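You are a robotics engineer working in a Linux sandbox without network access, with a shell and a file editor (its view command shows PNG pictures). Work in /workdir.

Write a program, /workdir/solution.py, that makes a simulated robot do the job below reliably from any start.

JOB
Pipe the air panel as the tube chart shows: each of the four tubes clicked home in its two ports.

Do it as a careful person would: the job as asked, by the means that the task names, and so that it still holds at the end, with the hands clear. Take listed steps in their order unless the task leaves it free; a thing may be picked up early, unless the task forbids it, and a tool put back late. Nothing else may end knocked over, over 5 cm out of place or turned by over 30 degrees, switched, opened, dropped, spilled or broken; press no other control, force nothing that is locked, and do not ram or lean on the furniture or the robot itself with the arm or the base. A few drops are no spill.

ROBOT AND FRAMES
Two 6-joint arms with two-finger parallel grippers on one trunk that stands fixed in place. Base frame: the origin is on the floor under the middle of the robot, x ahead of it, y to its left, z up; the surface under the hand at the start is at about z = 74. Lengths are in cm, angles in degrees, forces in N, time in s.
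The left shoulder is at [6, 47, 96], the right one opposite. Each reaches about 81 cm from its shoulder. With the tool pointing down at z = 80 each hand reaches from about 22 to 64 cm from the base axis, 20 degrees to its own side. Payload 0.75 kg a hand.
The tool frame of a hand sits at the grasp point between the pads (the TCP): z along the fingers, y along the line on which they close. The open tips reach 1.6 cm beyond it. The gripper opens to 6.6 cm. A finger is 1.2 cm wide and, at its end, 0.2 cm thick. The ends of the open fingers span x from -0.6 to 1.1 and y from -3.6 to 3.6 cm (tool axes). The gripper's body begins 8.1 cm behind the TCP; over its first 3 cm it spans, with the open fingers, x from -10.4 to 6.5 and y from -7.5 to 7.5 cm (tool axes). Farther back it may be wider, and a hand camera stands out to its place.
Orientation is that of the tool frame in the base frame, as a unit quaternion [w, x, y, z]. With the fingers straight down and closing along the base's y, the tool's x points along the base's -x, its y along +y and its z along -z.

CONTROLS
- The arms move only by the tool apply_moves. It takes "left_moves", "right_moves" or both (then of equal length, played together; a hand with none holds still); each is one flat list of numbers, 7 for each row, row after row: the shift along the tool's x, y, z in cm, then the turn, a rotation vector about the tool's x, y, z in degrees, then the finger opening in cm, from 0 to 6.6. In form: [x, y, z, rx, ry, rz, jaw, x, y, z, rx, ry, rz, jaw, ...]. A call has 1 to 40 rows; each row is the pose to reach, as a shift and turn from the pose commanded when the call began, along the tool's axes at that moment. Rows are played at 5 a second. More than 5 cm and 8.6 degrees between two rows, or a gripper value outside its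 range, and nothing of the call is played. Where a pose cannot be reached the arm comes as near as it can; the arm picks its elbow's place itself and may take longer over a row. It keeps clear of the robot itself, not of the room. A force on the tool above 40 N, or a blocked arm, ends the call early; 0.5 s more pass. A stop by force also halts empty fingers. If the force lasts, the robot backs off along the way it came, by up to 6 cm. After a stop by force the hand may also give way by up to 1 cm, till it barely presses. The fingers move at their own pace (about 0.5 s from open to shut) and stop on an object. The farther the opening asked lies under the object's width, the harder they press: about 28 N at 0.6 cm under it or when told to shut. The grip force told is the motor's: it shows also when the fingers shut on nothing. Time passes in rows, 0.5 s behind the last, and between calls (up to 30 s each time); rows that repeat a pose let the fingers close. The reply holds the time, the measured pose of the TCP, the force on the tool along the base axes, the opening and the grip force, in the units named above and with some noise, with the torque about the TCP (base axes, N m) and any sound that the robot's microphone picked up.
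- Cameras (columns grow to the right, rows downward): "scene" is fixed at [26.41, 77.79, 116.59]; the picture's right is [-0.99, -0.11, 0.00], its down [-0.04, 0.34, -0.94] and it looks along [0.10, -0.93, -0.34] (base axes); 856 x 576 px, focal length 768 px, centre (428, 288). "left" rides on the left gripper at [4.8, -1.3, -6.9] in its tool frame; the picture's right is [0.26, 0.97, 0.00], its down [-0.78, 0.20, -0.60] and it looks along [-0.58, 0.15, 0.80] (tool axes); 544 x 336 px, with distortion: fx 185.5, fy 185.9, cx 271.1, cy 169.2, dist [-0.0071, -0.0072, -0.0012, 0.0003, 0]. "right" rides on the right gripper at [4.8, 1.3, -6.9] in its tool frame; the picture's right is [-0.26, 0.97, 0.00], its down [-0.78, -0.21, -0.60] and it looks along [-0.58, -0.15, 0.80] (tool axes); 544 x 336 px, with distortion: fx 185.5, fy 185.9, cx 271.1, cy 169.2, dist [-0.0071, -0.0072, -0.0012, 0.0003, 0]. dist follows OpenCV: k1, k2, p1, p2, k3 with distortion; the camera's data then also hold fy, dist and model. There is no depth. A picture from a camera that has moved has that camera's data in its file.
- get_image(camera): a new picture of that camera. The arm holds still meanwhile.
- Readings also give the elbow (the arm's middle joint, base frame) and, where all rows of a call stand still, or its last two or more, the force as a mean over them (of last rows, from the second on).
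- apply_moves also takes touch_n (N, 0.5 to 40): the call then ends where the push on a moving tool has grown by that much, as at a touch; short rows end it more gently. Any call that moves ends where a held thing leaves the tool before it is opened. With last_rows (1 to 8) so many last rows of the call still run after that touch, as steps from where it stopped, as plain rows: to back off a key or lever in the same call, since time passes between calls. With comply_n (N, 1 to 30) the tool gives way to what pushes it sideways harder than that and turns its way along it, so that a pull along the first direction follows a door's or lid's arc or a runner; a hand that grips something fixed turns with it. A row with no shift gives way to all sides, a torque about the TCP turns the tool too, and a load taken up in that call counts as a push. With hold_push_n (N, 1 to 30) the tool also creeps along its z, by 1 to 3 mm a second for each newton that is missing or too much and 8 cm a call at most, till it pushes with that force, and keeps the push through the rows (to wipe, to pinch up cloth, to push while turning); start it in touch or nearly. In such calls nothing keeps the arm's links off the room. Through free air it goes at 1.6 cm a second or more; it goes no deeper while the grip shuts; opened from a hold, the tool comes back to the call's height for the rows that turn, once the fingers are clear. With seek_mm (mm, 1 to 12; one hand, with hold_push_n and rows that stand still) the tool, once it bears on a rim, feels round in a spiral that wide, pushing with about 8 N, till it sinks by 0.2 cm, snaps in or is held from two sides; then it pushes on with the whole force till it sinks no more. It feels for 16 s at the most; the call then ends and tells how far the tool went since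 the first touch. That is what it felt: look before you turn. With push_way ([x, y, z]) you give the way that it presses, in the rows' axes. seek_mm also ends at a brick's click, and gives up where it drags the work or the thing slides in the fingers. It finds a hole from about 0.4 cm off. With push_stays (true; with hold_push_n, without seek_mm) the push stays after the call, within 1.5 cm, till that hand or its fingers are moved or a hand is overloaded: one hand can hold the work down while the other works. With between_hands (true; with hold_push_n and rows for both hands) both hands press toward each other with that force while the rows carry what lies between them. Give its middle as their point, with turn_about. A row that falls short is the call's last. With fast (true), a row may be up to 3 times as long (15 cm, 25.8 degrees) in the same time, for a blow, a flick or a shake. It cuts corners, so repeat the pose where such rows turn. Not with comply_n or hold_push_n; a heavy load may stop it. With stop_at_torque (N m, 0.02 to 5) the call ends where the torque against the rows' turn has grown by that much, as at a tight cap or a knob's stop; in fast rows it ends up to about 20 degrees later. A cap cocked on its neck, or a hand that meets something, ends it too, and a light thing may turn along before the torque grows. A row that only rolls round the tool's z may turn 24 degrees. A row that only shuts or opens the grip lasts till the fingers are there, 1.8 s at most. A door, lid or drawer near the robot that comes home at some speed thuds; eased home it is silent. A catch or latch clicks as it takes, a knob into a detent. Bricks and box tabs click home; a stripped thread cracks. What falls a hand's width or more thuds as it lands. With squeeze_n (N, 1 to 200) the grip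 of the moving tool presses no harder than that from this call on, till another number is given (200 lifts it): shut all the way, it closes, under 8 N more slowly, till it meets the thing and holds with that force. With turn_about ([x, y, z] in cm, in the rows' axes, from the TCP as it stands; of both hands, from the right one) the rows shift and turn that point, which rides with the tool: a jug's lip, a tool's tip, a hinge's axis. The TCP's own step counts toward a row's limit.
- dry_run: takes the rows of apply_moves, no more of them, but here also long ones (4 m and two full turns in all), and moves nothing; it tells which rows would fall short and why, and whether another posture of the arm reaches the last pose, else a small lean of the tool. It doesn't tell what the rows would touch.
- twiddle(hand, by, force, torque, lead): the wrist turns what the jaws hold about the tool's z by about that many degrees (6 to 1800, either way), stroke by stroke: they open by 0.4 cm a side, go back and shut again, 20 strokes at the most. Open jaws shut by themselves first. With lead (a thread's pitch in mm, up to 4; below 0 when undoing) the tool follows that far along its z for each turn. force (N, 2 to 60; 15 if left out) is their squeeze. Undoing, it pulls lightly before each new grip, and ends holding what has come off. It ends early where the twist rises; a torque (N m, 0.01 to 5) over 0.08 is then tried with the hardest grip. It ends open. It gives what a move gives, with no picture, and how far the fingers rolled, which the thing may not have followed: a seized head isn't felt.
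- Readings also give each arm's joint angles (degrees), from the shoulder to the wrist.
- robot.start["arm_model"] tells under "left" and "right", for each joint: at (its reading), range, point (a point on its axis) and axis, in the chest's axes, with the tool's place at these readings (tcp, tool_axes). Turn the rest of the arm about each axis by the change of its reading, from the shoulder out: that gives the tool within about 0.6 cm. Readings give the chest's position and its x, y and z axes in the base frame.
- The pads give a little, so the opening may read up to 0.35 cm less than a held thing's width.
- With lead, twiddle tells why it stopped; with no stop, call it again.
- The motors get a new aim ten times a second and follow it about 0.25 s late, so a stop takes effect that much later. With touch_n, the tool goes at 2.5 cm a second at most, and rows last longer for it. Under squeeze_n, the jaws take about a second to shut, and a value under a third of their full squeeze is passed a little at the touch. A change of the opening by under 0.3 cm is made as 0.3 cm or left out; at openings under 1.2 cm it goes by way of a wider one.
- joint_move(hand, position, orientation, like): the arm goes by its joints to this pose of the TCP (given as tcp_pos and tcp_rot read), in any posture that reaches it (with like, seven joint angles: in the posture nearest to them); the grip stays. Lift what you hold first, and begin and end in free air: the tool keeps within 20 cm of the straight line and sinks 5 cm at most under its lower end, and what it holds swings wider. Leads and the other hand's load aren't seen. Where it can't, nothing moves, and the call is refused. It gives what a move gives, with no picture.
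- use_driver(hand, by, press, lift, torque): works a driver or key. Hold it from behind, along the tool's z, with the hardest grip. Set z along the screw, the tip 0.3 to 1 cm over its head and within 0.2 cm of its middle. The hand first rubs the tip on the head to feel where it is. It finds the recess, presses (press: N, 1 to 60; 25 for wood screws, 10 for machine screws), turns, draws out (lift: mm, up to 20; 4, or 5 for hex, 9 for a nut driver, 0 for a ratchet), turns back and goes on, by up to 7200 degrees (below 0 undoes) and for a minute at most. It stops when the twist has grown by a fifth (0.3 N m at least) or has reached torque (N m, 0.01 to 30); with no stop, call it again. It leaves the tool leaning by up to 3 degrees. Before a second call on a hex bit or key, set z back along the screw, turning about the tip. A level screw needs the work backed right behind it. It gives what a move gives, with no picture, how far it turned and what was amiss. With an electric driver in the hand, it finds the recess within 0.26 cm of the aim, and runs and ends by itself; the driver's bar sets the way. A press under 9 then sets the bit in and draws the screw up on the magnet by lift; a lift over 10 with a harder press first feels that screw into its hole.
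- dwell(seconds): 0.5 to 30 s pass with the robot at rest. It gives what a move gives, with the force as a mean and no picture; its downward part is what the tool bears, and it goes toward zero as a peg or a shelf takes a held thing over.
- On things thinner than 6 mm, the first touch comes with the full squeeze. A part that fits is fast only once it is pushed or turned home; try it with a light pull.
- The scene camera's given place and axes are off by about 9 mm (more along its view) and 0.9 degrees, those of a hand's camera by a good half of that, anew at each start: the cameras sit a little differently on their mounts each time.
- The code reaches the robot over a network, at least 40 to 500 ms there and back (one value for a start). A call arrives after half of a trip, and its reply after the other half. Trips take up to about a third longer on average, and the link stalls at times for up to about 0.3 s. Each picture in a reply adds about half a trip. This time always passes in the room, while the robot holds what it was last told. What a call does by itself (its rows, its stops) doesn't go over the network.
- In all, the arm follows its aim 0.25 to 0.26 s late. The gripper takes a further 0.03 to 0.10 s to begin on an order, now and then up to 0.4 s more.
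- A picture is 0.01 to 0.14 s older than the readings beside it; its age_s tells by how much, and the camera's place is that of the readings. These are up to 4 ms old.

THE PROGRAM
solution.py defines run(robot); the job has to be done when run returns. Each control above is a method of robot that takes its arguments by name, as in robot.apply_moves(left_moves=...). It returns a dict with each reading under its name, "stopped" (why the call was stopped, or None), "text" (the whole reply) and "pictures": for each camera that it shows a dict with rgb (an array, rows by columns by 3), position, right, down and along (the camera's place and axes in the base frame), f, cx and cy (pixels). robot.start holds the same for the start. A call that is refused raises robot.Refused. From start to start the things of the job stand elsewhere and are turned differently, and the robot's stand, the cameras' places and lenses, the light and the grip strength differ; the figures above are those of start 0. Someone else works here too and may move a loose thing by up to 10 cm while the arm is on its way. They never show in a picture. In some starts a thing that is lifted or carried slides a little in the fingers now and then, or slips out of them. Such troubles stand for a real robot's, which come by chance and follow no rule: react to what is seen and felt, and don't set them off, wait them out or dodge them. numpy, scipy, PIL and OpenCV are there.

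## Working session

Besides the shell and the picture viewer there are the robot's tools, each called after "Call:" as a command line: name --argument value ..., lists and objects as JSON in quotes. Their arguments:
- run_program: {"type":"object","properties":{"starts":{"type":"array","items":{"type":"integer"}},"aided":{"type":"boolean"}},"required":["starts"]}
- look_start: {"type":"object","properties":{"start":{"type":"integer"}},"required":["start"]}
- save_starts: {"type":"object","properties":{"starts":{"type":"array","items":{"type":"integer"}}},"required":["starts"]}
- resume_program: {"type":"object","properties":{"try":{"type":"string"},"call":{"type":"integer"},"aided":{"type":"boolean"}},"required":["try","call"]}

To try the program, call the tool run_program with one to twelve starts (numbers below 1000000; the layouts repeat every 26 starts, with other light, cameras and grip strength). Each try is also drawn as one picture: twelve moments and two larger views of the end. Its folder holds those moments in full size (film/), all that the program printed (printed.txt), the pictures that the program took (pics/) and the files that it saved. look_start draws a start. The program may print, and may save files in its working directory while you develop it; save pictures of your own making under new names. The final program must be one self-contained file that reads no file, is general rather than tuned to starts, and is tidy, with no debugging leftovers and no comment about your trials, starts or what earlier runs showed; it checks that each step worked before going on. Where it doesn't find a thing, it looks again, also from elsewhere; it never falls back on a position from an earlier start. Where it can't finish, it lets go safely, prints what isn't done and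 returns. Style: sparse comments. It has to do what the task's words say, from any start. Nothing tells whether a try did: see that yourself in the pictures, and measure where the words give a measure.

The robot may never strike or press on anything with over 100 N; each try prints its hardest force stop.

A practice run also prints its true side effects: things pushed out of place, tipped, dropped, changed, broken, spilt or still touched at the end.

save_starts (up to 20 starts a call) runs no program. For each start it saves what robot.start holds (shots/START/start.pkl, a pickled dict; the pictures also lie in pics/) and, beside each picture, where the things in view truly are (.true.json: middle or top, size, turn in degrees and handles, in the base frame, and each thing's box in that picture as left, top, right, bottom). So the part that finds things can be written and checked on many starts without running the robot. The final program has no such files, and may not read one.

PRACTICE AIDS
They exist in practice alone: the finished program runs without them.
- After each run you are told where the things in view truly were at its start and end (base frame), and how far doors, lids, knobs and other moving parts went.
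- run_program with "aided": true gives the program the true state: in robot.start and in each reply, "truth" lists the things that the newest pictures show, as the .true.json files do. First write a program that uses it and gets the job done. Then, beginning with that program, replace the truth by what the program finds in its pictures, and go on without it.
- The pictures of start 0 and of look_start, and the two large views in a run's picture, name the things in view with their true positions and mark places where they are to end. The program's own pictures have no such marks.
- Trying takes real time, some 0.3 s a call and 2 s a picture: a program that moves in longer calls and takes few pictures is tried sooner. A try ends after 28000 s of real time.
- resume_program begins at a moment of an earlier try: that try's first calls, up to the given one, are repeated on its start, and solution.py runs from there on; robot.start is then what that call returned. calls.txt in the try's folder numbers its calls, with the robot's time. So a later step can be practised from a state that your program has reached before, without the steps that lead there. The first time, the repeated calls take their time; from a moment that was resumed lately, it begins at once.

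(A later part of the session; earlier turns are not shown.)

```bash
cd /workdir && cat src/h_plan.py src/f_room.py
```

```text
SLANTS, ROLLS = (52, 60, 68, 76), (0, -15, 15, -30, 30, -50, 50, -75, 75, -105, 105, -140, 140)
# How far from its port a half-piped tube ends, the length between a tube's plugs, and the height at which a tube hangs free.
TAIL, SPAN, HANG = 19.5, 31.5, 109.0
GOES_BEFORE = {'red': (), 'green': ('red',), 'blue': ('red',), 'yellow': ('red', 'blue')}
# With no port the plug is only laid elsewhere; it may then be held by its tube, so far back.
Plan = collections.namedtuple('Plan', 'cost arm plug slant side port back')


def in_grip(colour, slant):
    return Plug(colour, grip_point(slant, BITE), [np.sin(np.radians(slant)), 0, np.cos(np.radians(slant))])


def trail(axis):
    """1 or -1 if the tube of a plug that points this way lies to its right or left, else 0."""
    return int(np.round(axis[1]))


class Planner:
    """Weighs the ways to take a plug and to stand it in a port; the lower the cost, the safer the way."""

    def __init__(self, panel, arms, eye):
        self.panel, self.arms, self.eye = panel, arms, eye
        self.shapes = {arm: hand_points(arm, GAPE) for arm in arms}
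        self.failures, self.used = [], []
        self.update([], {})

    def update(self, views, loose):
        """Takes in a survey: its pictures, and the loose plugs of each colour."""
        self.views, self.places, self.bows = views, {}, {}
        for colour in CHART:
            ends = [self.panel.seated(name, colour) for name in self.panel.ports(colour, True)]
            if ends:
                self.bows[colour] = arch(*(ends + loose.get(colour, []) + ends)[:2])

    def tubes(self, colour=None, free=None, own=None):
        """The standing tubes. That of this colour counts only away from the plug that is to be free, or as given."""
        bows = [bow for c, bow in self.bows.items() if c != colour]
        own = self.bows.get(colour) if own is None else own
        if free is not None and own is not None:
            bows.append(own[np.linalg.norm((own - free.c) * [1, 1, 0.3], axis=1) > 5])
        return cKDTree(np.vstack([np.zeros((1, 3))] + bows))

    def hazards(self, arm, poses, tubes, spare=None):
        """For each pose: the hand's least gap beyond its margins, and the cost of all that it comes too near."""
        points, margin = self.shapes[arm]
        X = np.array([p + points @ R.T for p, R in poses])
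        tips = points[:, 2] > 0.5
        gap = (clearance(self.panel, X + 0.5 * tips[:, None] * UP, spare) - np.where(tips, 0.1, margin)).min(1)
        tangle = np.maximum(2.2 - tubes.query(X, distance_upper_bound=3)[0], 0).sum(1)
        stand = np.maximum(np.minimum(19 - X[..., 0], 89 - X[..., 2]), 0).max(1)
        return gap, 4 * np.maximum(0.3 - gap, 0) + 0.1 * tangle + 1.5 * stand

    def pose_cost(self, arm, p, R, back, tubes, spare=None):
        slack = arm.slack(arm.reach(p - 0.5 * UP, R))
        slack = min(slack, arm.slack(arm.reach(p + back, R))) if slack > 3 else slack
        if slack <= 3:
            return np.inf
        gap, cost = self.hazards(arm, [(p, R)], tubes, spare)
        return np.inf if gap[0] < -0.2 else 8 / slack + cost[0]

    def allows(self, arm, p, R, spare=None):
        """Whether a pose near a planned one will still do."""
        return arm.slack(arm.reach(p, R)) > 0.5 and self.hazards(arm, [(p + 0.4 * UP, R)], self.tubes(), spare)[0][0] > -0.7

    def path_cost(self, arm, poses, tubes):
        gap, cost = self.hazards(arm, poses, tubes)
        cost += 0.03 + 10 * np.maximum(-0.5 - gap, 0)
        if arm.held:
            X = np.array([[p + R @ arm.held.at(t) for t in (-BODY_HALF, TIP)] for p, R in poses])
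            cost += 3 * np.maximum(1.2 - np.minimum(clearance(self.panel, X), tubes.query(X)[0]), 0).max(1)
            for name in self.panel.ports(arm.held.colour, True):
                cost += 2 * np.maximum(np.linalg.norm(X[:, 0] - self.panel.port(name, HOME + 3), axis=1) - 22, 0)
        return cost.sum()

    def bite(self, plug, slant, side, most=BITE):
        """How far the fingers' tips can pass the plug's axis."""
        p, R = grip_pose(plug, slant, side, most)
        tips = np.vstack([finger(GAPE - 0.5, s)[:4] for s in (-1, 1)])
        return most + min(clearance(self.panel, p + tips @ R.T).min() - 0.05, 0)

    def grips(self, arm, plug, slants, rolls, tubes):
        """(cost, slant, side) for each way in which the arm can take the plug."""
        down = unit(plug.a[2] * plug.a - UP + [1e-3, 0, 0])
        for roll, slant in itertools.product(rolls, slants):
            side = rot(plug.a * np.radians(roll)) @ down
            bite = self.bite(plug, slant, side)
            if bite > 0.38:
                p, R = grip_pose(plug, slant, side, bite)
                cost = self.pose_cost(arm, p, R, -6 * R @ approach(slant), tubes)
                if cost < np.inf:
                    yield cost + 5 * (BITE - bite) + abs(roll) / 50 + abs(slant - SLANTS[0]) / 20, slant, side

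    def place(self, arm, held, port, trails=0):
        """The cost of the best azimuth at which to stand a held plug in a port, and that azimuth.

        A hand that comes round to the side on which a loose tube trails sweeps it behind the panel."""
        mouth, here, best = self.panel.port(port), self.panel.seated(port, held.colour), (np.inf, None)
        bows = [arch(self.panel.seated(name, held.colour), here) for name in self.panel.ports(held.colour, True)]
        tubes = self.tubes(held.colour, here, *bows[:1]) if bows else self.tubes(held.colour)
        for azimuth in range(-110, 111, 5):
            p, R = upright_pose(held, azimuth, mouth - UP)
            cost = self.pose_cost(arm, p, R, 6 * UP - 4 * heading(azimuth), tubes, port)
            if cost < best[0]:
                cost += np.clip((angle(heading(azimuth), (self.eye - mouth) * [1, 1, 0]) - 85) / 10, 0, 2.5)
                cost += 0.1 * max(32 - arm.reach(p, R)[4], 0) + (abs(azimuth) / 90) ** 2
                cost += 0 if bows else max(trails * azimuth - 30, 0) / 12
                best = min(best, (cost, azimuth), key=lambda way: way[0])
        return best

    def place_cost(self, arm, colour, slant, port, trails=0):
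        key = arm, slant, port, trails
        if key not in self.places:
            self.places[key] = self.place(arm, in_grip(colour, slant), port, trails)[0]
        return self.places[key]

    def prospect(self, plug, port):
        """What it would cost to take a plug from this place to the port."""
        tubes = self.tubes(plug.colour)
        return min([10] + [cost + self.place_cost(arm, plug.colour, slant, port) for arm in self.arms
                           for cost, slant, _ in self.grips(arm, plug, SLANTS[:3], (0, -30, 30), tubes)])

    def crowding(self, plug):
        """The cost of other tubes that lie on the plug or where the fingers go."""
        side = unit(np.cross(UP, plug.a))
        X = np.array([plug.at(t) + y * side + z * UP for t in (-0.6, 0, 0.6, 1.2) for y, z in
                      ((-1.6, -0.4), (-1.1, -0.4), (0, 0.8), (1.1, -0.4), (1.6, -0.4))])
        others = [np.max([sample(view.share(c), view.project(X)) for c in CHART if c != plug.colour], 0)[view.shows(X)]
                  for view in self.views]
        return 15 * min((seen.mean() for seen in others if len(seen) > 15), default=0)

    def setbacks(self, arm, plug, slant, side):
        return sum(1 + (past.arm is arm) * (1.5 + (past.slant == slant) + (past.side @ side > 0.98)) for past in self.failures
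                   if past.plug.colour == plug.colour and np.linalg.norm(past.plug.c - plug.c) < 3)

    def tail_cost(self, tail, first, second):
        """What the second plug will cost once the tube stands in the first port: it comes to lean on its stem."""
        foot = self.panel.port(first, TABLE + 1.5)
        way = rot(UP * -0.15 * trail(tail.a)) @ unit((tail.c - foot) * [1, 1, 0])
        return np.mean([self.prospect(Plug(tail.colour, foot + TAIL * rot(UP * turn / 4) @ way, rot(UP * turn) @ way - 0.5 * UP), second)
                        for turn in (-0.6, 0, 0.6)])

    def direct(self, plugs):
        """The ways to seat one of these plugs, which are of one tube."""
        plans = []
        for plug in plugs:
            ports, tubes = self.panel.ports(plug.colour, False), self.tubes(plug.colour, plug)
            grips = [(arm, *grip) for arm in self.arms for grip in self.grips(arm, plug, SLANTS, ROLLS, tubes)]
            for port in ports if grips else ():
                base = self.crowding(plug) + 2 * max(0.8 - plug.cover, 0)
                for other in set(ports) - {port}:
                    base += 1.5 * (PORTS[port][0] > 0) + min([7] + [self.tail_cost(t, port, other) for t in plugs if t is not plug])
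                    base -= min([8] + [self.place_cost(arm, plug.colour, SLANTS[0], other) for arm in self.arms])
                plans += [Plan(base + cost + self.place_cost(arm, plug.colour, slant, port, trail(plug.a))
                               + self.setbacks(arm, plug, slant, side), arm, plug, slant, side, port, 0) for arm, cost, slant, side in grips]
        return [plan for plan in plans if plan.cost < np.inf]

    def lanes(self, colour):
        """(cost, plug) for the places at which a loose tube, straight behind that plug, is out of the others' way."""
        grid = self.panel.world(np.mgrid[-32:4:0.5, -36:30:0.5, 0:1].reshape(3, -1).T + (TABLE + 0.4) * UP)
        middles = self.panel.world(np.mgrid[-28:-6:1.5, -21:22:3, 0:1].reshape(3, -1).T + (TABLE + BODY_R) * UP)
        ways = np.array([heading(h) for h in range(50, 131, 10)])
        X = (middles[:, None, None] + ways[:, None] * np.linspace(-0.5, 0.5, 22)[:, None] * SPAN).reshape(-1, 22, 3)
        P = self.panel.local(X)
        cost = np.maximum(27 - X[..., 0], 0).max(1) ** 2 / 4 + np.maximum(P[..., 0] + 8, 0).max(1) ** 2 / 2
        cost += np.maximum(np.abs(P[..., 1] + 1) - 26, 0).max(1)
        for other in set(CHART) - {colour}:
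            seen = np.max([sample(view.share(other), view.project(grid)) * view.shows(grid) for view in self.views], 0) > 0.5
            if seen.any():
                gap = cKDTree(grid[seen]).query(X)[0]
                cost += (8 if other in GOES_BEFORE[colour] else 2) * np.clip((3 - gap.min(1)) / 2.2, 0, 1)
                cost += 1.5 * np.clip((3.5 - gap[:, [0, -1]]) / 2, 0, 1).sum(1)
        found, (first, second) = [], CHART[colour]
        for k in np.argsort(cost)[:30]:
            a, b = (Plug(colour, X[k, i], X[k, i] - X[k, 10]) for i in (0, -1))
            ease = min(min(self.prospect(plug, first), self.prospect(plug, second)) for plug in (a, b))
            found += [(cost[k] + ease / 2, a), (cost[k] + ease / 2, b)]
        return found

    def spots(self, colour):
        """(cost, plug) for the places at which the loose end of a half-piped tube can lie."""
        centre, free = self.panel.port(*self.panel.ports(colour, True), TABLE + BODY_R), self.panel.ports(colour, False)[0]
        targets = [(Plug(colour, centre + TAIL * heading(bearing), heading(bearing + turn)), abs(turn) / 25)
                   for bearing in range(110, 251, 10) for turn in (-25, 0, 25)]
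        return [(cost + self.crowding(t) + self.prospect(t, free), t) for t, cost in targets if clearance(self.panel, t.c + 4 * UP) > 3.6]

    def rest(self, arm, held, start):
        """The cost of the best place on the table at which to lay a held plug, and the tool's stops on the way down to it."""
        colour, best = held.colour, (np.inf, None)
        hangs = not self.panel.ports(colour, True)
        if colour not in self.places:
            self.places[colour] = sorted((self.lanes if hangs else self.spots)(colour), key=lambda place: place[0])
        tubes, slant = self.tubes(colour), max(held.slant(), SLANTS[0])
        slant = slant if hangs else max(slant, min(held.slant() + 30, 88))
        for cost, target in self.places[colour]:
            if cost < best[0]:
                R = grip_pose(target, slant, -UP, BITE)[1]
                p = target.c + 0.4 * UP - R @ held.c
                p[2] = max(p[2], TABLE + STEM_R + 0.4 - R[2] @ held.at(TIP))
                descent = ((20, HANG - 3 - p[2]), (19, 25), (9, 15), (3, 7)) if hangs else ()
                stops = [(p - back * target.a + rise * UP, R) for back, rise in (*descent, (0, 2.5))]
                cost += self.pose_cost(arm, p, R, 6 * UP, tubes) + np.linalg.norm(p - start) / 60
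                cost += sum(2 for c in self.used if np.linalg.norm(c - p) < 4)
                if cost < best[0] and all(arm.slack(arm.reach(*stop)) > 2 for stop in stops):
                    best = (cost, stops)
        return best

    def relays(self, plugs):
        """The ways to lay one of these plugs where it is easier to take."""
        plans = []
        holds = [(0, slant) for slant in (52, 65, 78, 90, 105)] + [(3.5, 40), (3.5, 58), (3.5, 76), (5.5, 40), (5.5, 58)]
        for arm, plug, (back, slant) in itertools.product(self.arms, plugs, holds):
            handle = plug.moved(-back)
            grips = list(self.grips(arm, handle, [slant], ROLLS, self.tubes(plug.colour, handle)))
            if grips:
                base = (back > 0) * 4 + back / 3 + self.crowding(handle) + self.rest(arm, in_grip(plug.colour, slant).moved(back), plug.c)[0]
                plans += [Plan(base + cost + self.setbacks(arm, plug, slant, side), arm, plug, slant, side, None, back) for cost, _, side in grips]
        return [plan for plan in plans if plan.cost < np.inf]


def next_spot(tries, azimuth, spread):
    """Where, beside the port's reckoned middle, the hole most likely is; tries are (place, whether the tip was caught there)."""
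    u, v = (g.ravel() for g in np.meshgrid(np.linspace(-0.5, 0.5, 21), np.linspace(-0.25, 0.25, 11)))
    spots = np.outer(u, heading(azimuth)) + np.outer(v, heading(azimuth + 90))

    def catch(X):
        return np.exp(-(np.linalg.norm((spots[:, None] - X)[..., :2], axis=-1) / 0.16) ** 3)

    chance = (1 + (u / spread) ** 2 / 4 + (v / 0.07) ** 2 / 4) ** -3
    for place, caught in tries:
        chance *= 0.2 + catch(place)[:, 0] if caught else 1 - 0.6 * catch(place)[:, 0]
    return spots[np.argmax(chance @ catch(spots))]
def prism(outline, half_width, step=1.5):
    """Points all over a body with this x-z outline."""
    corners = np.array(outline, float)
    ring = np.vstack([np.linspace(a, b, int(np.linalg.norm(b - a) / step) + 1, endpoint=False)
                      for a, b in zip(corners, np.roll(corners, -1, 0))])
    return np.array([[x, y, z] for y in np.linspace(-half_width, half_width, int(2 * half_width / step) + 2) for x, z in ring])


HAND_BODY = np.vstack([prism([(-10.6, -9.5), (-11.8, -11.7), (-8.0, -13.7), (-3.5, -13.5), (-3.5, -11.5), (-6.8, -11.3)], 2.1),
                       prism([(-2.6, -8.1), (1.2, -8.1), (2.4, -9.8), (-3.3, -9.8)], 6.5),
                       prism([(-3.3, -11), (2, -11), (2.3, -23), (-2.6, -23)], 2.8, 2.5)])
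HAND_CAMERA = prism([(5.3, -6.9), (6.4, -8.3), (5.1, -9.3), (3.9, -7.9)], 0.9, 1.0)


def hand_points(arm, opening):
    """Points on the hand in the tool frame, and the margin that each should keep."""
    fingers = []
    for side in (-1, 1):
        corners = finger(opening, side)
        fingers += [corners[:4] + t * (corners[4:] - corners[:4]) for t in (0, 0.15, 0.3, 0.5, 0.75)] + [finger_root(opening, side)]
    points = np.vstack([*fingers, HAND_BODY, HAND_CAMERA + [0, 1.5 * arm.sign, 0]])
    return points, np.minimum(0.08 * np.linalg.norm(points[:, [0, 2]] - [-0.16, 1.64], axis=1), 1.5)


def box_distance(P, x0, x1, y0, y1, top):
    d = np.stack([np.maximum(x0 - P[..., 0], P[..., 0] - x1), np.maximum(y0 - P[..., 1], P[..., 1] - y1), P[..., 2] - top], -1)
    return np.linalg.norm(np.maximum(d, 0), axis=-1) + np.minimum(d.max(-1), 0)


def clearance(panel, X, spare=None):
    """Distance from points to the bench and all that stands on it, but for the port that is spared."""
    P = panel.local(X)
    boxes = [(*PLATE, PLATE_TOP), (-1.6, 0.3, -12.0, -9.0, 77.0), (6.9, 8.9, -22.0, -17.0, 77.0),
             (-25, 30, -90, -39, 76.5), (-1, 7, -48, -40.5, 84), (-22, 9, 34, 62, 78)] + [(*b, BLOCK_TOP) for b in BLOCKS]
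    d = [P[..., 2] - TABLE, np.maximum((13.5 + 0.5 * (P[..., 2] - TABLE) - P[..., 0]) * 0.89, np.abs(P[..., 1] + 14) - 42)]
    d += [box_distance(P, *box) for box in boxes]
    for name, (x, y) in PORTS.items():
        if name != spare:
            d.append(box_distance(P, x - 0.7, x + 0.7, y - 0.7, y + 0.7, MOUTH + 3.0 * (name in panel.filled)))
    return np.min(d, 0)


def grip_point(slant, bite):
    """Where the middle of a plug's body lies in the tool frame, its stem slanted from the fingers' line."""
    s, c = np.sin(np.radians(slant)), np.cos(np.radians(slant))
    return (0.82 * s + 1.64 * c - 0.7) * np.array([s, 0, c]) + (0.16 * c + 1.64 * s - bite) * np.array([-c, 0, s])


def grip_pose(plug, slant, side, bite):
    """The tool's pose on a plug; the fingers' tips pass its axis by the bite, towards this side."""
    s, c = np.sin(np.radians(slant)), np.cos(np.radians(slant))
    d = unit(side - (side @ plug.a) * plug.a)
    x, z = s * plug.a - c * d, c * plug.a + s * d
    R = np.column_stack([x, np.cross(z, x), z])
    return plug.c - R @ grip_point(slant, bite), R


def approach(slant):
    """The way, in the tool frame, on which the hand comes to a plug: across it and along the camera's sight."""
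    return unit([-np.cos(np.radians(slant)) - 0.58, 0, np.sin(np.radians(slant)) + 0.8])


def upright_pose(held, azimuth, tip):
    """The tool's pose that puts a held plug's tip there, stem down."""
    y = unit(np.eye(3)[1] - held.a[1] * held.a)
    side = np.cross(UP, heading(azimuth))
    R = np.column_stack([np.cross(side, -UP), side, -UP]) @ np.array([np.cross(y, held.a), y, held.a])
    return tip - R @ held.at(TIP), R


def arch(first, second):
    """Points on the bow that a tube makes between its plugs, and in the opening under it."""
    t = np.linspace(0, 1, 21)[:, None]
    a, b = first.at(-BODY_HALF), second.at(-BODY_HALF)
    for h in range(2, 24):
        bow = (1 - t) ** 2 * (a + 2 * t * a - 3 * t * h * first.a) + t ** 2 * (3 * b - 2 * t * b - 3 * (1 - t) * h * second.a)
        if np.linalg.norm(np.diff(bow, axis=0), axis=1).sum() > TUBE_LENGTH - 0.5:
            break
    return np.vstack([bow + k * (a + t * (b - a) - bow) for k in np.linspace(0, 1, 7)])


def line(start, end, step=3.0):
    turn = rotvec(end[1] @ start[1].T)
    n = int(np.ceil(max(np.linalg.norm(end[0] - start[0]) / step, np.degrees(np.linalg.norm(turn)) / 6) - 0.01))
    return [(start[0] + (end[0] - start[0]) * t, rot(turn * t) @ start[1]) for t in np.arange(1, n + 1) / max(n, 1)]


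def route(arm, stops):
    """Readings that lead through these true poses on straight lines, while the wrist turns joint by joint; none out of reach."""
    poses, a = [arm.aim], arm.aim[0]
    qa = arm.q if arm.inverse(*arm.aim) is None else arm.inverse(*arm.aim)
    for stop in stops:
        b, R = arm.as_read(*stop)
        qb = arm.inverse(b, R)
        if arm.slack(qb) < 0:
            if stop is stops[-1]:
                return []
            continue
        n = int(max(np.linalg.norm(b - a) / 3, np.abs(qb - qa).max() / 6) + 0.9)
        for t in np.arange(1, n + 1) / n:
            swing, turned = arm.forward(qa + t * (qb - qa))[:2]
            straight = a + t * (b - a)
            swing[2] = max(swing[2], straight[2])
            options = [straight + k * (swing - straight) for k in np.linspace(0, 1, 6)]
            poses.append((next((p for p in options if arm.slack(arm.inverse(p, turned)) > 0.5), swing), turned))
        a, qa = b, qb
    return [pose for start, end in zip(poses, poses[1:]) for pose in line(start, end, 3.5)] + poses[-1:]
```

```bash
cd /workdir && cat src/g_find.py src/d_plug.py src/x_log.py main.py resume.py mk.sh ps.py
```

```text
def thick_spots(view, mask):
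    """Pixels at which a colour is too thick to be a tube on the table."""
    solid = cv2.morphologyEx((mask > 0.5).astype(np.uint8), cv2.MORPH_CLOSE, np.ones((2, 2), np.uint8))
    width = cv2.GaussianBlur(cv2.distanceTransform(solid, cv2.DIST_L2, 5), (0, 0), 1.0)
    px = np.argwhere((width >= ndimage.maximum_filter(width, 5)) & (width > 1.3))[:, ::-1].astype(float)
    radius = BODY_R * view.f[0] / np.maximum(view.depth(view.on_level(px, TABLE + BODY_R)), 3)
    spots = []
    for i in np.argsort(-sample(width, px) / radius):
        if sample(width, px[i]) > 0.5 * radius[i] and all(np.linalg.norm(px[i] - s) > 1.2 * radius[i] for s in spots):
            spots.append(px[i])
    return np.reshape(spots[:40], (-1, 2))


def likeness(view, mask, c, a):
    """Up to 1: how much the picture shows a body at each c, with the tube behind it and no colour ahead."""
    ray = unit(c - view.p)
    side = unit(np.cross(a, ray))
    ahead = np.cross(ray, side)
    slope = np.abs(np.sum(a * ray, 1, keepdims=True))
    half = BODY_HALF * np.sqrt(1 - slope ** 2) + BODY_R * slope

    def seen(*places):
        X = np.array([c + (k * half + gap) * ahead + s * y * side for k, gap, y in places for s in (-1, 1)])
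        return sample(mask, view.project(X))

    body = seen((0, 0, 0.52), (0.6, 0, 0.5), (-0.6, 0, 0.48), (0.8, 0, 0.2), (-0.8, 0, 0.2)).mean(0)
    flank = seen((0, 0, 1.1), (0.6, 0, 1.1), (-0.6, 0, 1.1), (-1, -0.5, 0.75)).mean(0)
    front = seen((1, 0.4, 0.15), (1, 0.4, 0.5), (1, 1.0, 0.15)).mean(0)
    tail = (seen((-1, -0.45, 0.12)).max(0) + seen((-1, -1.1, 0.18)).max(0)) / 2
    return body - 0.8 * flank - 0.7 * front - 0.3 * (1 - tail)


def in_field(panel, colour, X):
    """Whether a loose plug of this colour can be at these places; the red service box stands to the left of the mat."""
    P = panel.local(X)
    inside = (X[:, 0] > 15) & (P[:, 1] > -38) & (P[:, 1] < (31 if colour == 'red' else 42)) & (X[:, 2] < 95)
    for name in panel.ports(colour, True):
        inside &= np.linalg.norm(X - panel.port(name, HOME + 3), axis=1) < 29
    return inside & (clearance(panel, X) > 0.1)


def find_plugs(panel, views, colour, rng, misled):
    """The loose plugs of a colour that the pictures show, the clearest first. Places that misled before count less."""
    masks = []
    for view in views:
        mask = view.share(colour).copy()
        for name in PORTS:
            if colour in ('blue', panel.filled.get(name)) and view.depth(panel.port(name)) > 3:
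                top = MOUTH + 2.7 * (panel.filled.get(name) == colour)
                view.paint(mask, cylinder(panel.port(name, COLLAR_FOOT - 0.1), panel.port(name, top + 0.1), 0.95), 0)
        masks.append(mask)
    rays = [view.ray(thick_spots(view, mask)) for view, mask in zip(views, masks)]
    places = [view.p + d * (TABLE + BODY_R - view.p[2]) / np.minimum(d[:, 2:], -0.01) for view, d in zip(views, rays)]
    for i, j in itertools.combinations(range(len(views)), 2):
        a, b, base = rays[i][:, None], rays[j][None], views[j].p - views[i].p
        n = np.cross(a, b)
        s, t = (np.sum(np.cross(base, d) * n, -1, keepdims=True) / np.maximum(np.sum(n * n, -1, keepdims=True), 1e-6) for d in (b, a))
        first, second = views[i].p + s * a, views[j].p + t * b
        meet = (np.linalg.norm(first - second, axis=-1) < 1.0) & (first[..., 2] > TABLE + 1.1) & (np.minimum(s, t)[..., 0] > 6)
        places.append((first + second)[meet] / 2)
    places = np.vstack(places)
    places = places[in_field(panel, colour, places)]

    def score(c, a, sight):
        lowest = np.minimum(c[:, 2] - BODY_HALF * np.abs(a[:, 2]) - BODY_R * np.hypot(a[:, 0], a[:, 1]), c[:, 2] + TIP * a[:, 2] - STEM_R)
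        total = -0.8 * np.maximum(TABLE - 0.15 - lowest, 0) - 0.25 * np.maximum(np.abs(a[:, 2]), a[:, 2] * 2) - 0.15 * np.clip(lowest - TABLE, 0, 1)
        total -= 0.15 * sum(np.linalg.norm(c - plug.c, axis=1) < 1.5 for plug in misled if plug.colour == colour)
        for view, mask, shown in zip(views, masks, sight):
            if shown:
                total = total + np.maximum(likeness(view, mask, c, a) - 0.3, -0.12)
        return total

    ways = np.array([heading(h) * np.cos(t) + UP * np.sin(t) for t in np.radians([0, -30, -60, 30]) for h in range(0, 360, 15)])
    found = []
    for place in places:
        sight = [panel.in_sight(view, place[None] + 0.4 * UP)[0] for view in views]
        c, a = np.tile(place, (len(ways), 1)), ways
        for spread in (1.0, 0.6, 0.3, 0):
            values = score(c, a, sight)
            k = values.argmax()
            if values[k] < -0.1 or not spread:
                break
            c = np.vstack([c[k], c[k] + spread * rng.normal(size=(150, 3)) * [0.4, 0.4, 0.2 if len(views) > 1 else 0.1]])
            a = unit(np.vstack([a[k], a[k] + spread * rng.normal(size=(150, 3)) * 0.25]))
        found.append((c[k:k + 1], a[k:k + 1], sight))
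    plugs = []
    while found and len(plugs) < 2:
        values = [score(*f)[0] for f in found]
        c, a, _ = found.pop(int(np.argmax(values)))
        if max(values) < 0.22:
            break
        plugs.append(Plug(colour, c[0], a[0]))
        plugs[-1].cover = max(values)
        for view, mask in zip(views, masks):
            if view.depth(c[0]) > 3:
                view.paint(mask, plugs[-1].body(), 0)
    return [settled(panel, plug) for plug in plugs]


def settled(panel, plug):
    """A plug that is nearly level and nearly down lies flat."""
    rest = plug.c[2] - clearance(panel, plug.c) + BODY_R
    if rest < PLATE_TOP + BODY_R + 0.01 and abs(plug.a[2]) + (plug.c[2] - rest) / 1.2 < 0.28:
        plug.c[2], plug.a = max(rest, TABLE + BODY_R), unit(plug.a * [1, 1, 0])
    return plug


def find_again(plug, view, rng, spread):
    """The plug as one close picture shows it, or None. Such a picture tells little of its pitch, which is kept."""
    ray, mask = unit(plug.c - view.p), view.share(plug.colour)
    normal = UP if plug.a[2] == 0 else ray
    c, a = plug.c, plug.a
    for scale, count in ((spread, 3000), (0.25, 300)):
        shifts = scale * rng.normal(size=(count, 3))
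        cs = c + shifts - 0.8 * np.outer(shifts @ normal, normal)
        axes = rot(np.outer(rng.normal(size=count), normal) * min(0.4 * scale, 0.25)) @ a
        values = likeness(view, mask, cs, axes) - 0.05 * np.linalg.norm(cs - plug.c, axis=1) - 0.003 * angle(axes, plug.a)
        c, a = cs[values.argmax()], axes[values.argmax()]
    prior, pitch = firmness(1.0, 15), unit(np.cross(a, normal))
    prior[:3, :3] += np.outer(normal, normal) / 0.35 ** 2
    prior[3:, 3:] += np.outer(pitch, pitch) / np.radians(1.0) ** 2
    fit = Plug(plug.colour, c - (c - plug.c) @ normal * normal, a).fitted([view], prior, (6, 4, 3, 2, 2))
    if plug.a[2] == 0:
        fit.a = unit(fit.a * [1, 1, 0])
    return fit if fit.cover > 0.35 else None




def covers(panel, views):
    """For each pair (under, over): in how many pictures the one tube's run is broken by the other."""
    votes = collections.Counter()
    for view, under in itertools.product(views, CHART):
        count, labels, stats, _ = cv2.connectedComponentsWithStats((view.share(under) * (1 - view.hidden) > 0.5).astype(np.uint8))
        pieces = [np.argwhere(labels == k)[:, ::-1] for k in range(1, count) if stats[k, cv2.CC_STAT_AREA] >= 15]
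        found = set()
        for a, b in itertools.combinations(pieces, 2):
            gaps, nearest = cKDTree(a).query(b)
            bridge = np.linspace(a[nearest[gaps.argmin()]], b[gaps.argmin()], 14)
            X = panel.local(view.on_level(bridge, TABLE + 0.5))
            if np.linalg.norm(X[0] - X[-1]) < 7 and X[:, 0].max() < PLATE[0] + 1.5 and np.abs(X[:, 1]).max() < 29:
                found |= {over for over in CHART if over != under and sample(view.share(over), bridge).mean() > 0.3}
        votes.update((under, over) for over in found)
    return votes
class Plug:
    """The middle of a plug's body and the way its stem points."""

    def __init__(self, colour, c, a):
        self.colour, self.c, self.a = colour, np.array(c, float), unit(a)
        self.cover, self.agreed, self.spread = 0.0, [], 1.0

    def at(self, along):
        return self.c + along * self.a

    def moved(self, along):
        return Plug(self.colour, self.at(along), self.a)

    def slant(self):
        """For a plug in the tool frame: the angle from the fingers' line to its stem."""
        return np.degrees(np.arctan2(self.a[0], self.a[2]))

    def body(self):
        return np.vstack([cylinder(self.at(-BODY_HALF + 0.2), self.at(BODY_HALF), BODY_R),
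                          cylinder(self.at(-BODY_HALF), self.at(0), BODY_R - 0.2)[:24]])

    def edge_rows(self, view, reach):
        X, n = view.outline(self.body(), 1.5)
        px = view.project(X)
        offset, before, behind = find_edges(view.tint(self.colour), px, n, reach)
        at = px + offset[:, None] * n
        seen = view.shows(X) & (sample(view.hidden, at + 1.5 * n) < 0.5)
        ok = seen & (sample(view.share(self.colour), at - 2 * n) > 0.4) & (behind < 0.55 * before)
        ok &= np.max([sample(view.share(c), at + 2 * n) for c in CHART if c != self.colour], 0) < 0.5
        # A bright background bleeds over the colour's edge; the edge of the light's power stays in place.
        glare = (sample(view.light, at + 3 * n) + 10) / (sample(view.light, at - 2 * n) + 10)
        offset = offset - np.clip(2 * glare - 2.6, 0, 1) * find_edges(view.power, at, -n, 1.5)[0]
        g = view.slopes(X, n)
        return np.hstack([g, np.cross(X - self.c, g)])[ok], offset[ok], len(X), int(seen.sum())

    def fitted(self, views, prior, reaches=(6, 4, 3, 2, 2, 2), trust=1.5):
        """This plug moved onto its outline in the pictures; prior is the information that holds it where it is."""
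        now, e = copy.copy(self), np.zeros(6)
        prior = prior + 1e-3 * np.eye(6)
        prior[3:, 3:] += 1e3 * np.outer(self.a, self.a)
        for reach in reaches:
            parts = [now.edge_rows(view, reach) for view in views]
            if sum(len(p[1]) for p in parts) < 8:
                now.cover, now.agreed = 0.0, [0] * len(views)
                return now
            A, d = np.vstack([p[0] for p in parts]), np.concatenate([p[1] for p in parts])
            step = np.zeros(6)
            for _ in range(5):
                w = np.repeat(np.broadcast_to(trust, len(parts)), [len(p[1]) for p in parts])
                w = w / (1 + ((d - A @ step) / (0.35 * reach)) ** 2) ** 2
                info = A.T @ (A * w[:, None]) + prior
                step = np.linalg.solve(info, A.T @ (w * d) - prior @ e)
            e = e + step
            now.c, now.a = self.c + e[:3], rot(e[3:]) @ self.a
        now.agreed = [int(np.sum(np.abs(p[1] - p[0] @ step) < 0.8)) for p in parts]
        now.cover = sum(now.agreed) / max(sum(0.3 * p[2] + 0.7 * p[3] for p in parts if p[3]), 1)
        return now


def firmness(shift, turn):
    """An information matrix from spreads in cm and degrees."""
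    return np.diag(np.r_[np.broadcast_to(shift, 3), np.radians(np.broadcast_to(turn, 3))] ** -2.0)


import pickle, time, traceback, sys
ROBOT = []
class Log:
    def __init__(self, robot):
        self.r = robot; self.start = robot.start; self.Refused = robot.Refused; self.items = [('start', {}, robot.start)]; self.t = 0; self.pics = 0
        ROBOT[:] = [self]
    def __getattr__(self, name):
        f = getattr(self.r, name)
        def g(**kw):
            out = f(**kw)
            small = dict(out); small['pictures'] = {c: {k: v for k, v in p.items() if k != 'rgb'} for c, p in out['pictures'].items()}
            self.items.append((name, kw, small)); self.t = out.get('t', self.t); self.pics += name == 'get_image'
            return out
        return g
    def save(self):
        pickle.dump(self.items, open('log.pkl', 'wb'))
NOTES = []
def fmt(x):
    if isinstance(x, float): return '%.2f' % x
    if isinstance(x, np.ndarray): return '[' + ' '.join('%.2f' % v for v in x.ravel()) + ']'
    if isinstance(x, tuple): return '(' + ' '.join(map(fmt, x)) + ')'
    return str(x)
def note(*a):
    r = ROBOT[0] if ROBOT else None
    NOTES.append(('%3d p%d %3.0fs ' % (len(r.items) - 1, r.pics, r.t) if r else '') + ' '.join(map(fmt, a)))
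def extra(r):
    return [l[:170] for l in r['text'].split('\n') if not l.startswith(('t:', 'left_', 'right_', 'chest', 'left joints', 'right joints'))]
def dev_truth(job, arm, fit):
    T = [t for t in ROBOT[0].items[-1][2].get('truth') or [] if t['name'] == fit.colour + ' tube plug']
    if T:
        m = job.panel.local(arm.at(fit.at(0.7))); o = job.panel.origin
        m = m + [47.3 + 5 * round((o[0] - 47.3) / 5), 5 * round((o[1] + .2) / 5) - .2, 0]
        t = min(T, key=lambda t: np.linalg.norm(m - t['centre'])); h = unit(arm.R[:, 2] * [1, 1, 0]); e = m - t['centre']
        note('      est-truth rad/tan/z', np.array([e @ h, e @ np.cross(UP, h), e[2]]), 'tilt', angle(arm.R @ fit.a, -UP), t['tilt'])
CAP = 2200

@contextlib.contextmanager
def noted(what):
    try: yield
    except Trouble as trouble: note('!!!! trouble', what, trouble)
plain_run = run
def run(robot):
    robot = Log(robot)
    try:
        plain_run(robot)
    finally:
        robot.save(); open('notes.txt', 'w').write('\n'.join(NOTES))
class Fresh:
    def __init__(self, robot):
        self.r = robot; s = pickle.loads(START); pics = {}
        for c in ('scene', 'left', 'right'):
            r = robot.get_image(camera=c); pics[c] = r['pictures'][c]
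        self.start = {**s, **robot.start, 'pictures': pics}
    def __getattr__(self, n): return getattr(self.r, n)
def run(robot):
    global CAP
    robot = Log(Fresh(robot)); CAP = robot.start['t'] + SPAN_T
    try:
        job = Job(robot)
        locate = job.locate
        def located():
            v = locate(); job.panel.filled.update(FILLED); job.clicked |= set(FILLED); return v
        job.locate = located
        job.work()
    except Exception:
        note(traceback.format_exc()); print(traceback.format_exc()[-400:])
    finally:
        robot.save(); open('notes.txt', 'w').write('\n'.join(NOTES))
        print('troubles:', [n.split('trouble ')[1][:40] for n in NOTES if '!!!!' in n][:20])
#!/bin/bash
# mk.sh exp.py [run-dir]  -> solution.py (dev build; embeds the start of that run for resumes)
cat src/[a-x]_*.py > solution.py
if [ -n "$2" ]; then python3 - "$2" >> solution.py <<'PY'
import pickle,sys,zlib,base64
s=pickle.load(open(f'runs/{sys.argv[1]}/log.pkl','rb'))[0][2]
s['pictures'].pop('scene')
print('import zlib, base64\nSTART = zlib.decompress(base64.b64decode(%r))'%base64.b64encode(zlib.compress(pickle.dumps(s))))
PY
fi
cat $1 >> solution.py
# ps.py run cols scale p-numbers...  (p numbers as in notes)
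import sys,glob
from sheet import sheet
d='runs/'+sys.argv[1]
F=sorted((f for f in glob.glob(f'{d}/pics/*.png') if not f.split('/')[-1].startswith('000_')),key=lambda f:int(f.split('/')[-1].split('_')[0]))
sheet([F[int(n)-1] for n in sys.argv[4:]],'v/s.png',int(sys.argv[2]),float(sys.argv[3]))
```

```bash
cd /workdir && grep -nE '====|!!!!|snap|insert|lay|stands|path|found|prio' runs/026_start145/notes.txt | cut -c1-220 | head -120
```

```text
4:  0 p0   0s found red ([39.61 -0.70 74.76] [0.04 -1.00 -0.00] 1.63) ([36.94 30.60 74.76] [-0.05 1.00 -0.00] 1.50)
5:  0 p0   0s found green ([30.86 -8.43 74.76] [0.15 -0.99 -0.00] 1.69) ([29.08 22.79 74.76] [-0.07 1.00 -0.00] 1.30)
6:  0 p0   0s found blue ([35.32 19.53 74.76] [0.01 1.00 -0.00] 2.09) ([34.36 -11.83 74.76] [0.05 -1.00 -0.00] 1.95)
7:  0 p0   0s found yellow ([31.95 34.32 74.76] [0.14 0.99 -0.00] 0.73) ([23.41 -22.23 74.76] [-1.00 -0.00 0.00] 0.32)
8:  0 p0   0s prio {'red': 0, 'green': 15, 'blue': 15, 'yellow': 40} {'red': 0, 'green': 15, 'blue': 15, 'yellow': 40} {('yellow', 'green'): 2}
9:  1 p0   0s ==== pipe left red [36.94 30.60 74.76] 60 [0.00 0.00 -1.00] A 2.48 0
10:  1 p0   0s   path [0.39] 13
11:  3 p0  12s   path [0.93 1.05] 31
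22: 13 p3  30s insert A -20
23: 13 p3  30s   path [1.11 1.17 1.17 1.17 1.23 1.23] 37
49: 37 p10  77s   stands [-0.08 -0.01 0.61] [0.04 0.01 -1.00] 0.72
52: 41 p10  87s     ['heard: snap']
55: 44 p11  91s   stands [-0.22 0.07 0.14] [0.06 -0.03 -1.00] 0.58
56: 45 p11  93s   path [0.69 0.72 0.75 0.75 0.78 0.78] 23
57: 48 p11 100s   path [0.33 0.33] 11
61: 53 p14 103s found red ([40.27 -7.84 75.01] [-0.96 -0.02 -0.29] 1.59)
62: 53 p14 103s found green ([30.78 -8.41 74.76] [0.08 -1.00 0.00] 1.84) ([29.06 22.96 74.76] [-0.10 0.99 -0.00] 1.31)
63: 53 p14 103s found blue ([35.31 19.61 74.76] [0.02 1.00 -0.00] 2.07) ([34.43 -11.85 74.76] [-0.01 -1.00 0.00] 1.97)
64: 53 p14 103s found yellow ([31.90 34.48 74.76] [0.11 0.99 -0.00] 0.75) ([25.81 4.11 74.76] [-0.20 -0.98 0.00] 0.60)
65: 53 p14 103s prio {'red': 0, 'green': 35, 'blue': 35, 'yellow': 60} {'red': 0, 'green': 35, 'blue': 35, 'yellow': 60} {('yellow', 'green'): 3}
66: 54 p14 103s ==== pipe right red [40.27 -7.84 75.01] 60 [0.27 0.26 -0.92] PUSH 5.93 0
67: 54 p14 103s   path [0.27] 9
68: 56 p14 107s   path [0.33 0.36] 11
79: 66 p17 121s insert PUSH 70
80: 66 p17 121s   path [0.96 1.02 1.08 1.14 1.34 1.49] 32
105: 89 p24 164s   stands [0.03 0.01 0.63] [0.00 -0.01 -1.00] 0.48
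111: 96 p24 182s     ['heard: snap']
114: 99 p25 187s   stands [-0.01 0.02 0.05] [-0.01 -0.03 -1.00] 0.42
115:100 p25 189s   path [1.03 1.03 1.42 1.42 9.83 9.89] 28
116:103 p25 196s   path [0.27 0.27] 9
121:108 p28 199s found green ([30.79 -8.38 74.76] [0.08 -1.00 0.00] 1.85) ([29.17 22.77 74.76] [-0.05 1.00 -0.00] 1.26)
122:108 p28 199s found blue ([35.29 19.54 74.76] [0.05 1.00 -0.00] 2.08) ([34.35 -11.74 74.76] [0.04 -1.00 -0.00] 1.97)
123:108 p28 199s found yellow ([31.85 34.10 74.76] [0.11 0.99 -0.00] 0.85) ([21.92 -22.00 74.76] [-1.00 0.03 -0.00] 0.32)
124:108 p28 199s prio {'green': 0, 'blue': 0, 'yellow': 40} {'green': 0, 'blue': 0, 'yellow': 40} {('yellow', 'green'): 2}
125:109 p28 199s ==== pipe left green [30.79 -8.38 74.76] 60 [0.00 0.00 -1.00] B 1.96 0
126:109 p28 199s   path [0.33] 11
127:111 p28 206s   path [0.75 0.78] 25
138:121 p31 223s insert B -20
139:121 p31 223s   path [2.93 2.94 2.96 2.96 2.97 2.97] 47
161:142 p38 264s   stands [-0.03 0.13 0.64] [-0.07 -0.02 -1.00] 0.76
167:149 p38 281s     ['heard: snap']
170:152 p39 284s   stands [-0.15 0.09 0.07] [0.11 -0.04 -0.99] 0.68
171:153 p39 286s   path [0.63 0.66 0.69 0.72 0.72 0.72] 21
172:156 p39 292s   path [0.33 0.33] 11
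178:161 p42 295s found green ([33.41 18.43 75.31] [-0.86 0.29 -0.41] 1.82)
179:161 p42 295s found blue ([34.36 -11.86 74.76] [0.04 -1.00 -0.00] 1.97) ([35.36 19.42 74.76] [0.06 1.00 -0.00] 1.40)
180:161 p42 295s found yellow ([31.84 34.23 74.76] [0.09 1.00 -0.00] 0.89) ([25.72 3.68 74.76] [-0.20 -0.98 0.00] 0.33)
181:161 p42 295s prio {'green': 0, 'blue': 20, 'yellow': 35} {'green': 0, 'blue': 20, 'yellow': 35} {('blue', 'green'): 2}
182:162 p42 295s ==== pipe left green [33.41 18.43 75.31] 52 [0.39 -0.13 -0.91] PULL 8.01 0
183:162 p42 295s   path [0.33] 11
184:164 p42 301s   path [0.30 0.36] 10
195:174 p45 314s insert PULL -25
196:174 p45 314s   path [0.90 0.94 0.96 1.02 1.29 1.71] 30
219:195 p52 352s   stands [-0.08 0.07 0.63] [0.08 -0.05 -1.00] 0.67
223:200 p52 364s     ['heard: snap']
226:203 p53 369s   stands [-0.29 0.12 0.11] [-0.00 -0.01 -1.00] 0.69
227:204 p53 371s   path [2.04 2.08 2.48 2.69 5.03 5.06] 17
229:206 p53 372s !!!! trouble overlook stopped in row 5 (left hand): the force on the tool passed its limit at 40 N (the readings are from after the stop); the commanded pose is now the measured one
231:207 p53 373s !!!! trouble withdraw stopped in row 3 (left hand): the force on the tool passed its limit at 63 N (the readings are from after the stop); the commanded pose is now the measured one
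232:207 p53 373s   path [2.77 2.86 3.19 3.19 4.95 4.98] 16
234:209 p53 375s !!!! trouble overlook stopped in row 4 (left hand): the force on the tool passed its limit at 40 N (the readings are from after the stop); the commanded pose is now the measured one
236:210 p53 376s !!!! trouble withdraw stopped in row 3 (left hand): the force on the tool passed its limit at 52 N (the readings are from after the stop); the commanded pose is now the measured one
237:210 p53 376s   path [3.20 3.28 3.55 3.61 4.47 4.50] 16
239:212 p53 377s !!!! trouble overlook stopped in row 4 (left hand): the force on the tool passed its limit at 40 N (the readings are from after the stop); the commanded pose is now the measured one
241:213 p53 379s !!!! trouble withdraw stopped in row 3 (left hand): the force on the tool passed its limit at 50 N (the readings are from after the stop); the commanded pose is now the measured one
243:214 p53 380s   path [0.30 0.30] 10
248:219 p56 382s   path [5.03 5.11 5.18 5.21 6.06 6.09] 17
250:221 p56 385s !!!! trouble overlook stopped in row 4 (left hand): the force on the tool passed its limit at 40 N (the readings are from after the stop); the commanded pose is now the measured one
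252:222 p56 386s !!!! trouble withdraw stopped in row 3 (left hand): the force on the tool passed its limit at 62 N (the readings are from after the stop); the commanded pose is now the measured one
253:222 p56 386s   path [6.43 6.43 6.49 6.53 6.73 6.76] 17
255:224 p56 388s !!!! trouble overlook stopped in row 4 (left hand): the force on the tool passed its limit at 40 N (the readings are from after the stop); the commanded pose is now the measured one
257:225 p56 389s   path [0.42 0.48 0.54 0.57 0.57 0.57] 14
261:229 p56 394s   path [0.30 0.30] 10
265:234 p59 397s   path [0.39 0.39] 13
267:236 p59 401s   path [0.33 0.33] 11
275:241 p62 404s !!!! trouble gone B
277:241 p62 404s found green ([52.31 1.54 75.81] [0.30 -0.84 -0.46] 0.89)
278:241 p62 404s found blue ([35.45 19.54 74.76] [0.03 1.00 -0.00] 2.76) ([34.45 -11.75 74.76] [-0.01 -1.00 0.00] 2.61)
279:241 p62 404s found yellow ([31.91 34.34 74.76] [0.13 0.99 -0.00] 1.70) ([25.82 3.60 74.76] [-0.20 -0.98 0.00] 1.45)
280:241 p62 404s prio {'green': 0, 'blue': 20, 'yellow': 35} {'green': 0, 'blue': 20, 'yellow': 35} {}
281:242 p62 404s   path [0.39 0.39] 13
283:244 p62 411s   path [0.36 0.36] 12
290:249 p65 414s found green ([52.33 1.39 75.73] [-0.19 -0.94 0.27] 1.95)
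291:249 p65 414s found blue ([34.36 -11.66 74.76] [-0.00 -1.00 0.00] 3.17) ([35.43 19.56 74.76] [0.04 1.00 -0.00] 2.78)
292:249 p65 414s found yellow ([31.82 34.27 74.76] [0.13 0.99 -0.00] 2.11) ([25.78 3.64 74.76] [-0.19 -0.98 0.00] 2.01)
293:249 p65 414s prio {'green': 0, 'blue': 20, 'yellow': 35} {'green': 0, 'blue': 20, 'yellow': 35} {}
294:250 p65 414s   path [0.39 0.39] 13
296:252 p65 422s   path [0.36 0.36] 12
303:257 p68 425s found green ([52.37 1.45 75.80] [-0.12 -0.99 0.11] 1.92)
304:257 p68 425s found blue ([34.30 -11.70 74.76] [-0.08 -1.00 0.00] 3.16) ([35.39 19.63 74.76] [0.06 1.00 -0.00] 2.78)
305:257 p68 425s found yellow ([25.79 3.59 74.76] [-0.13 -0.99 0.00] 2.13) ([31.84 34.33 74.76] [0.09 1.00 -0.00] 2.11)
306:257 p68 425s prio {'green': 0, 'blue': 20, 'yellow': 35} {'green': 0, 'blue': 20, 'yellow': 35} {}
307:258 p68 425s   path [0.69 0.69] 23
309:260 p68 434s   path [0.63 0.63] 21
316:265 p71 439s found green ([52.40 1.47 75.59] [0.29 -0.82 -0.49] 1.11)
317:265 p71 439s found blue ([34.37 -11.75 74.76] [0.03 -1.00 -0.00] 2.43) ([35.32 19.63 74.76] [0.00 1.00 -0.00] 2.27)
318:265 p71 439s found yellow ([31.91 34.33 74.76] [0.13 0.99 0.00] 1.65) ([25.77 3.59 74.76] [-0.16 -0.99 0.00] 1.37)
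319:265 p71 439s prio {'green': 0, 'blue': 20, 'yellow': 35} {'green': 0, 'blue': 20, 'yellow': 35} {}
320:266 p71 439s   path [0.69 0.75] 23
322:268 p71 448s   path [0.69 0.72] 23
329:273 p74 453s found green ([52.17 1.74 75.81] [0.31 -0.81 -0.50] 0.63)
330:273 p74 453s found blue ([34.37 -11.85 74.76] [0.01 -1.00 -0.00] 2.46) ([35.40 19.70 74.76] [0.08 1.00 -0.00] 2.26)
331:273 p74 453s found yellow ([31.90 34.33 74.76] [0.10 0.99 -0.00] 1.50) ([21.71 -22.24 74.76] [-1.00 0.01 0.00] 0.32)
332:273 p74 453s prio {'green': 0, 'blue': 20, 'yellow': 35} {'green': 0, 'blue': 20, 'yellow': 35} {}
333:274 p74 453s   path [0.42 0.45] 14
335:276 p74 460s !!!! trouble overlook out of reach
337:277 p74 462s !!!! trouble overlook out of reach
339:278 p74 464s !!!! trouble overlook out of reach
346:282 p77 465s found green ([52.46 1.86 75.52] [-0.20 -0.96 0.22] 0.37)
347:282 p77 465s found blue ([34.41 -11.67 74.76] [-0.00 -1.00 -0.00] 2.87) ([35.40 19.60 74.76] [0.05 1.00 -0.00] 2.67)
348:282 p77 465s found yellow ([31.96 34.51 74.76] [0.12 0.99 -0.00] 1.33) ([21.81 -22.16 74.76] [-1.00 0.05 -0.00] 0.34)
349:282 p77 465s prio {'green': 0, 'blue': 20, 'yellow': 35} {'green': 0, 'blue': 20, 'yellow': 35} {}
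350:283 p77 465s ==== pipe left blue [34.41 -11.67 74.76] 60 [0.00 0.00 -1.00] P 22.03 0
351:283 p77 465s   path [0.48] 16
353:285 p77 472s   path [0.84 0.90] 28
373:297 p81 492s insert P -20
374:297 p81 492s   path [0.96 0.99 0.99 1.05 1.14 1.17] 32
444:335 p90 571s   stands [-0.02 0.05 0.71] [-0.07 0.01 -1.00] 0.87
452:340 p90 583s     ['heard: snap', 'stops so far: 9, the hardest at 63 N']
457:343 p91 587s   stands [-0.31 0.08 -0.09] [0.07 -0.02 -1.00] 0.72
```

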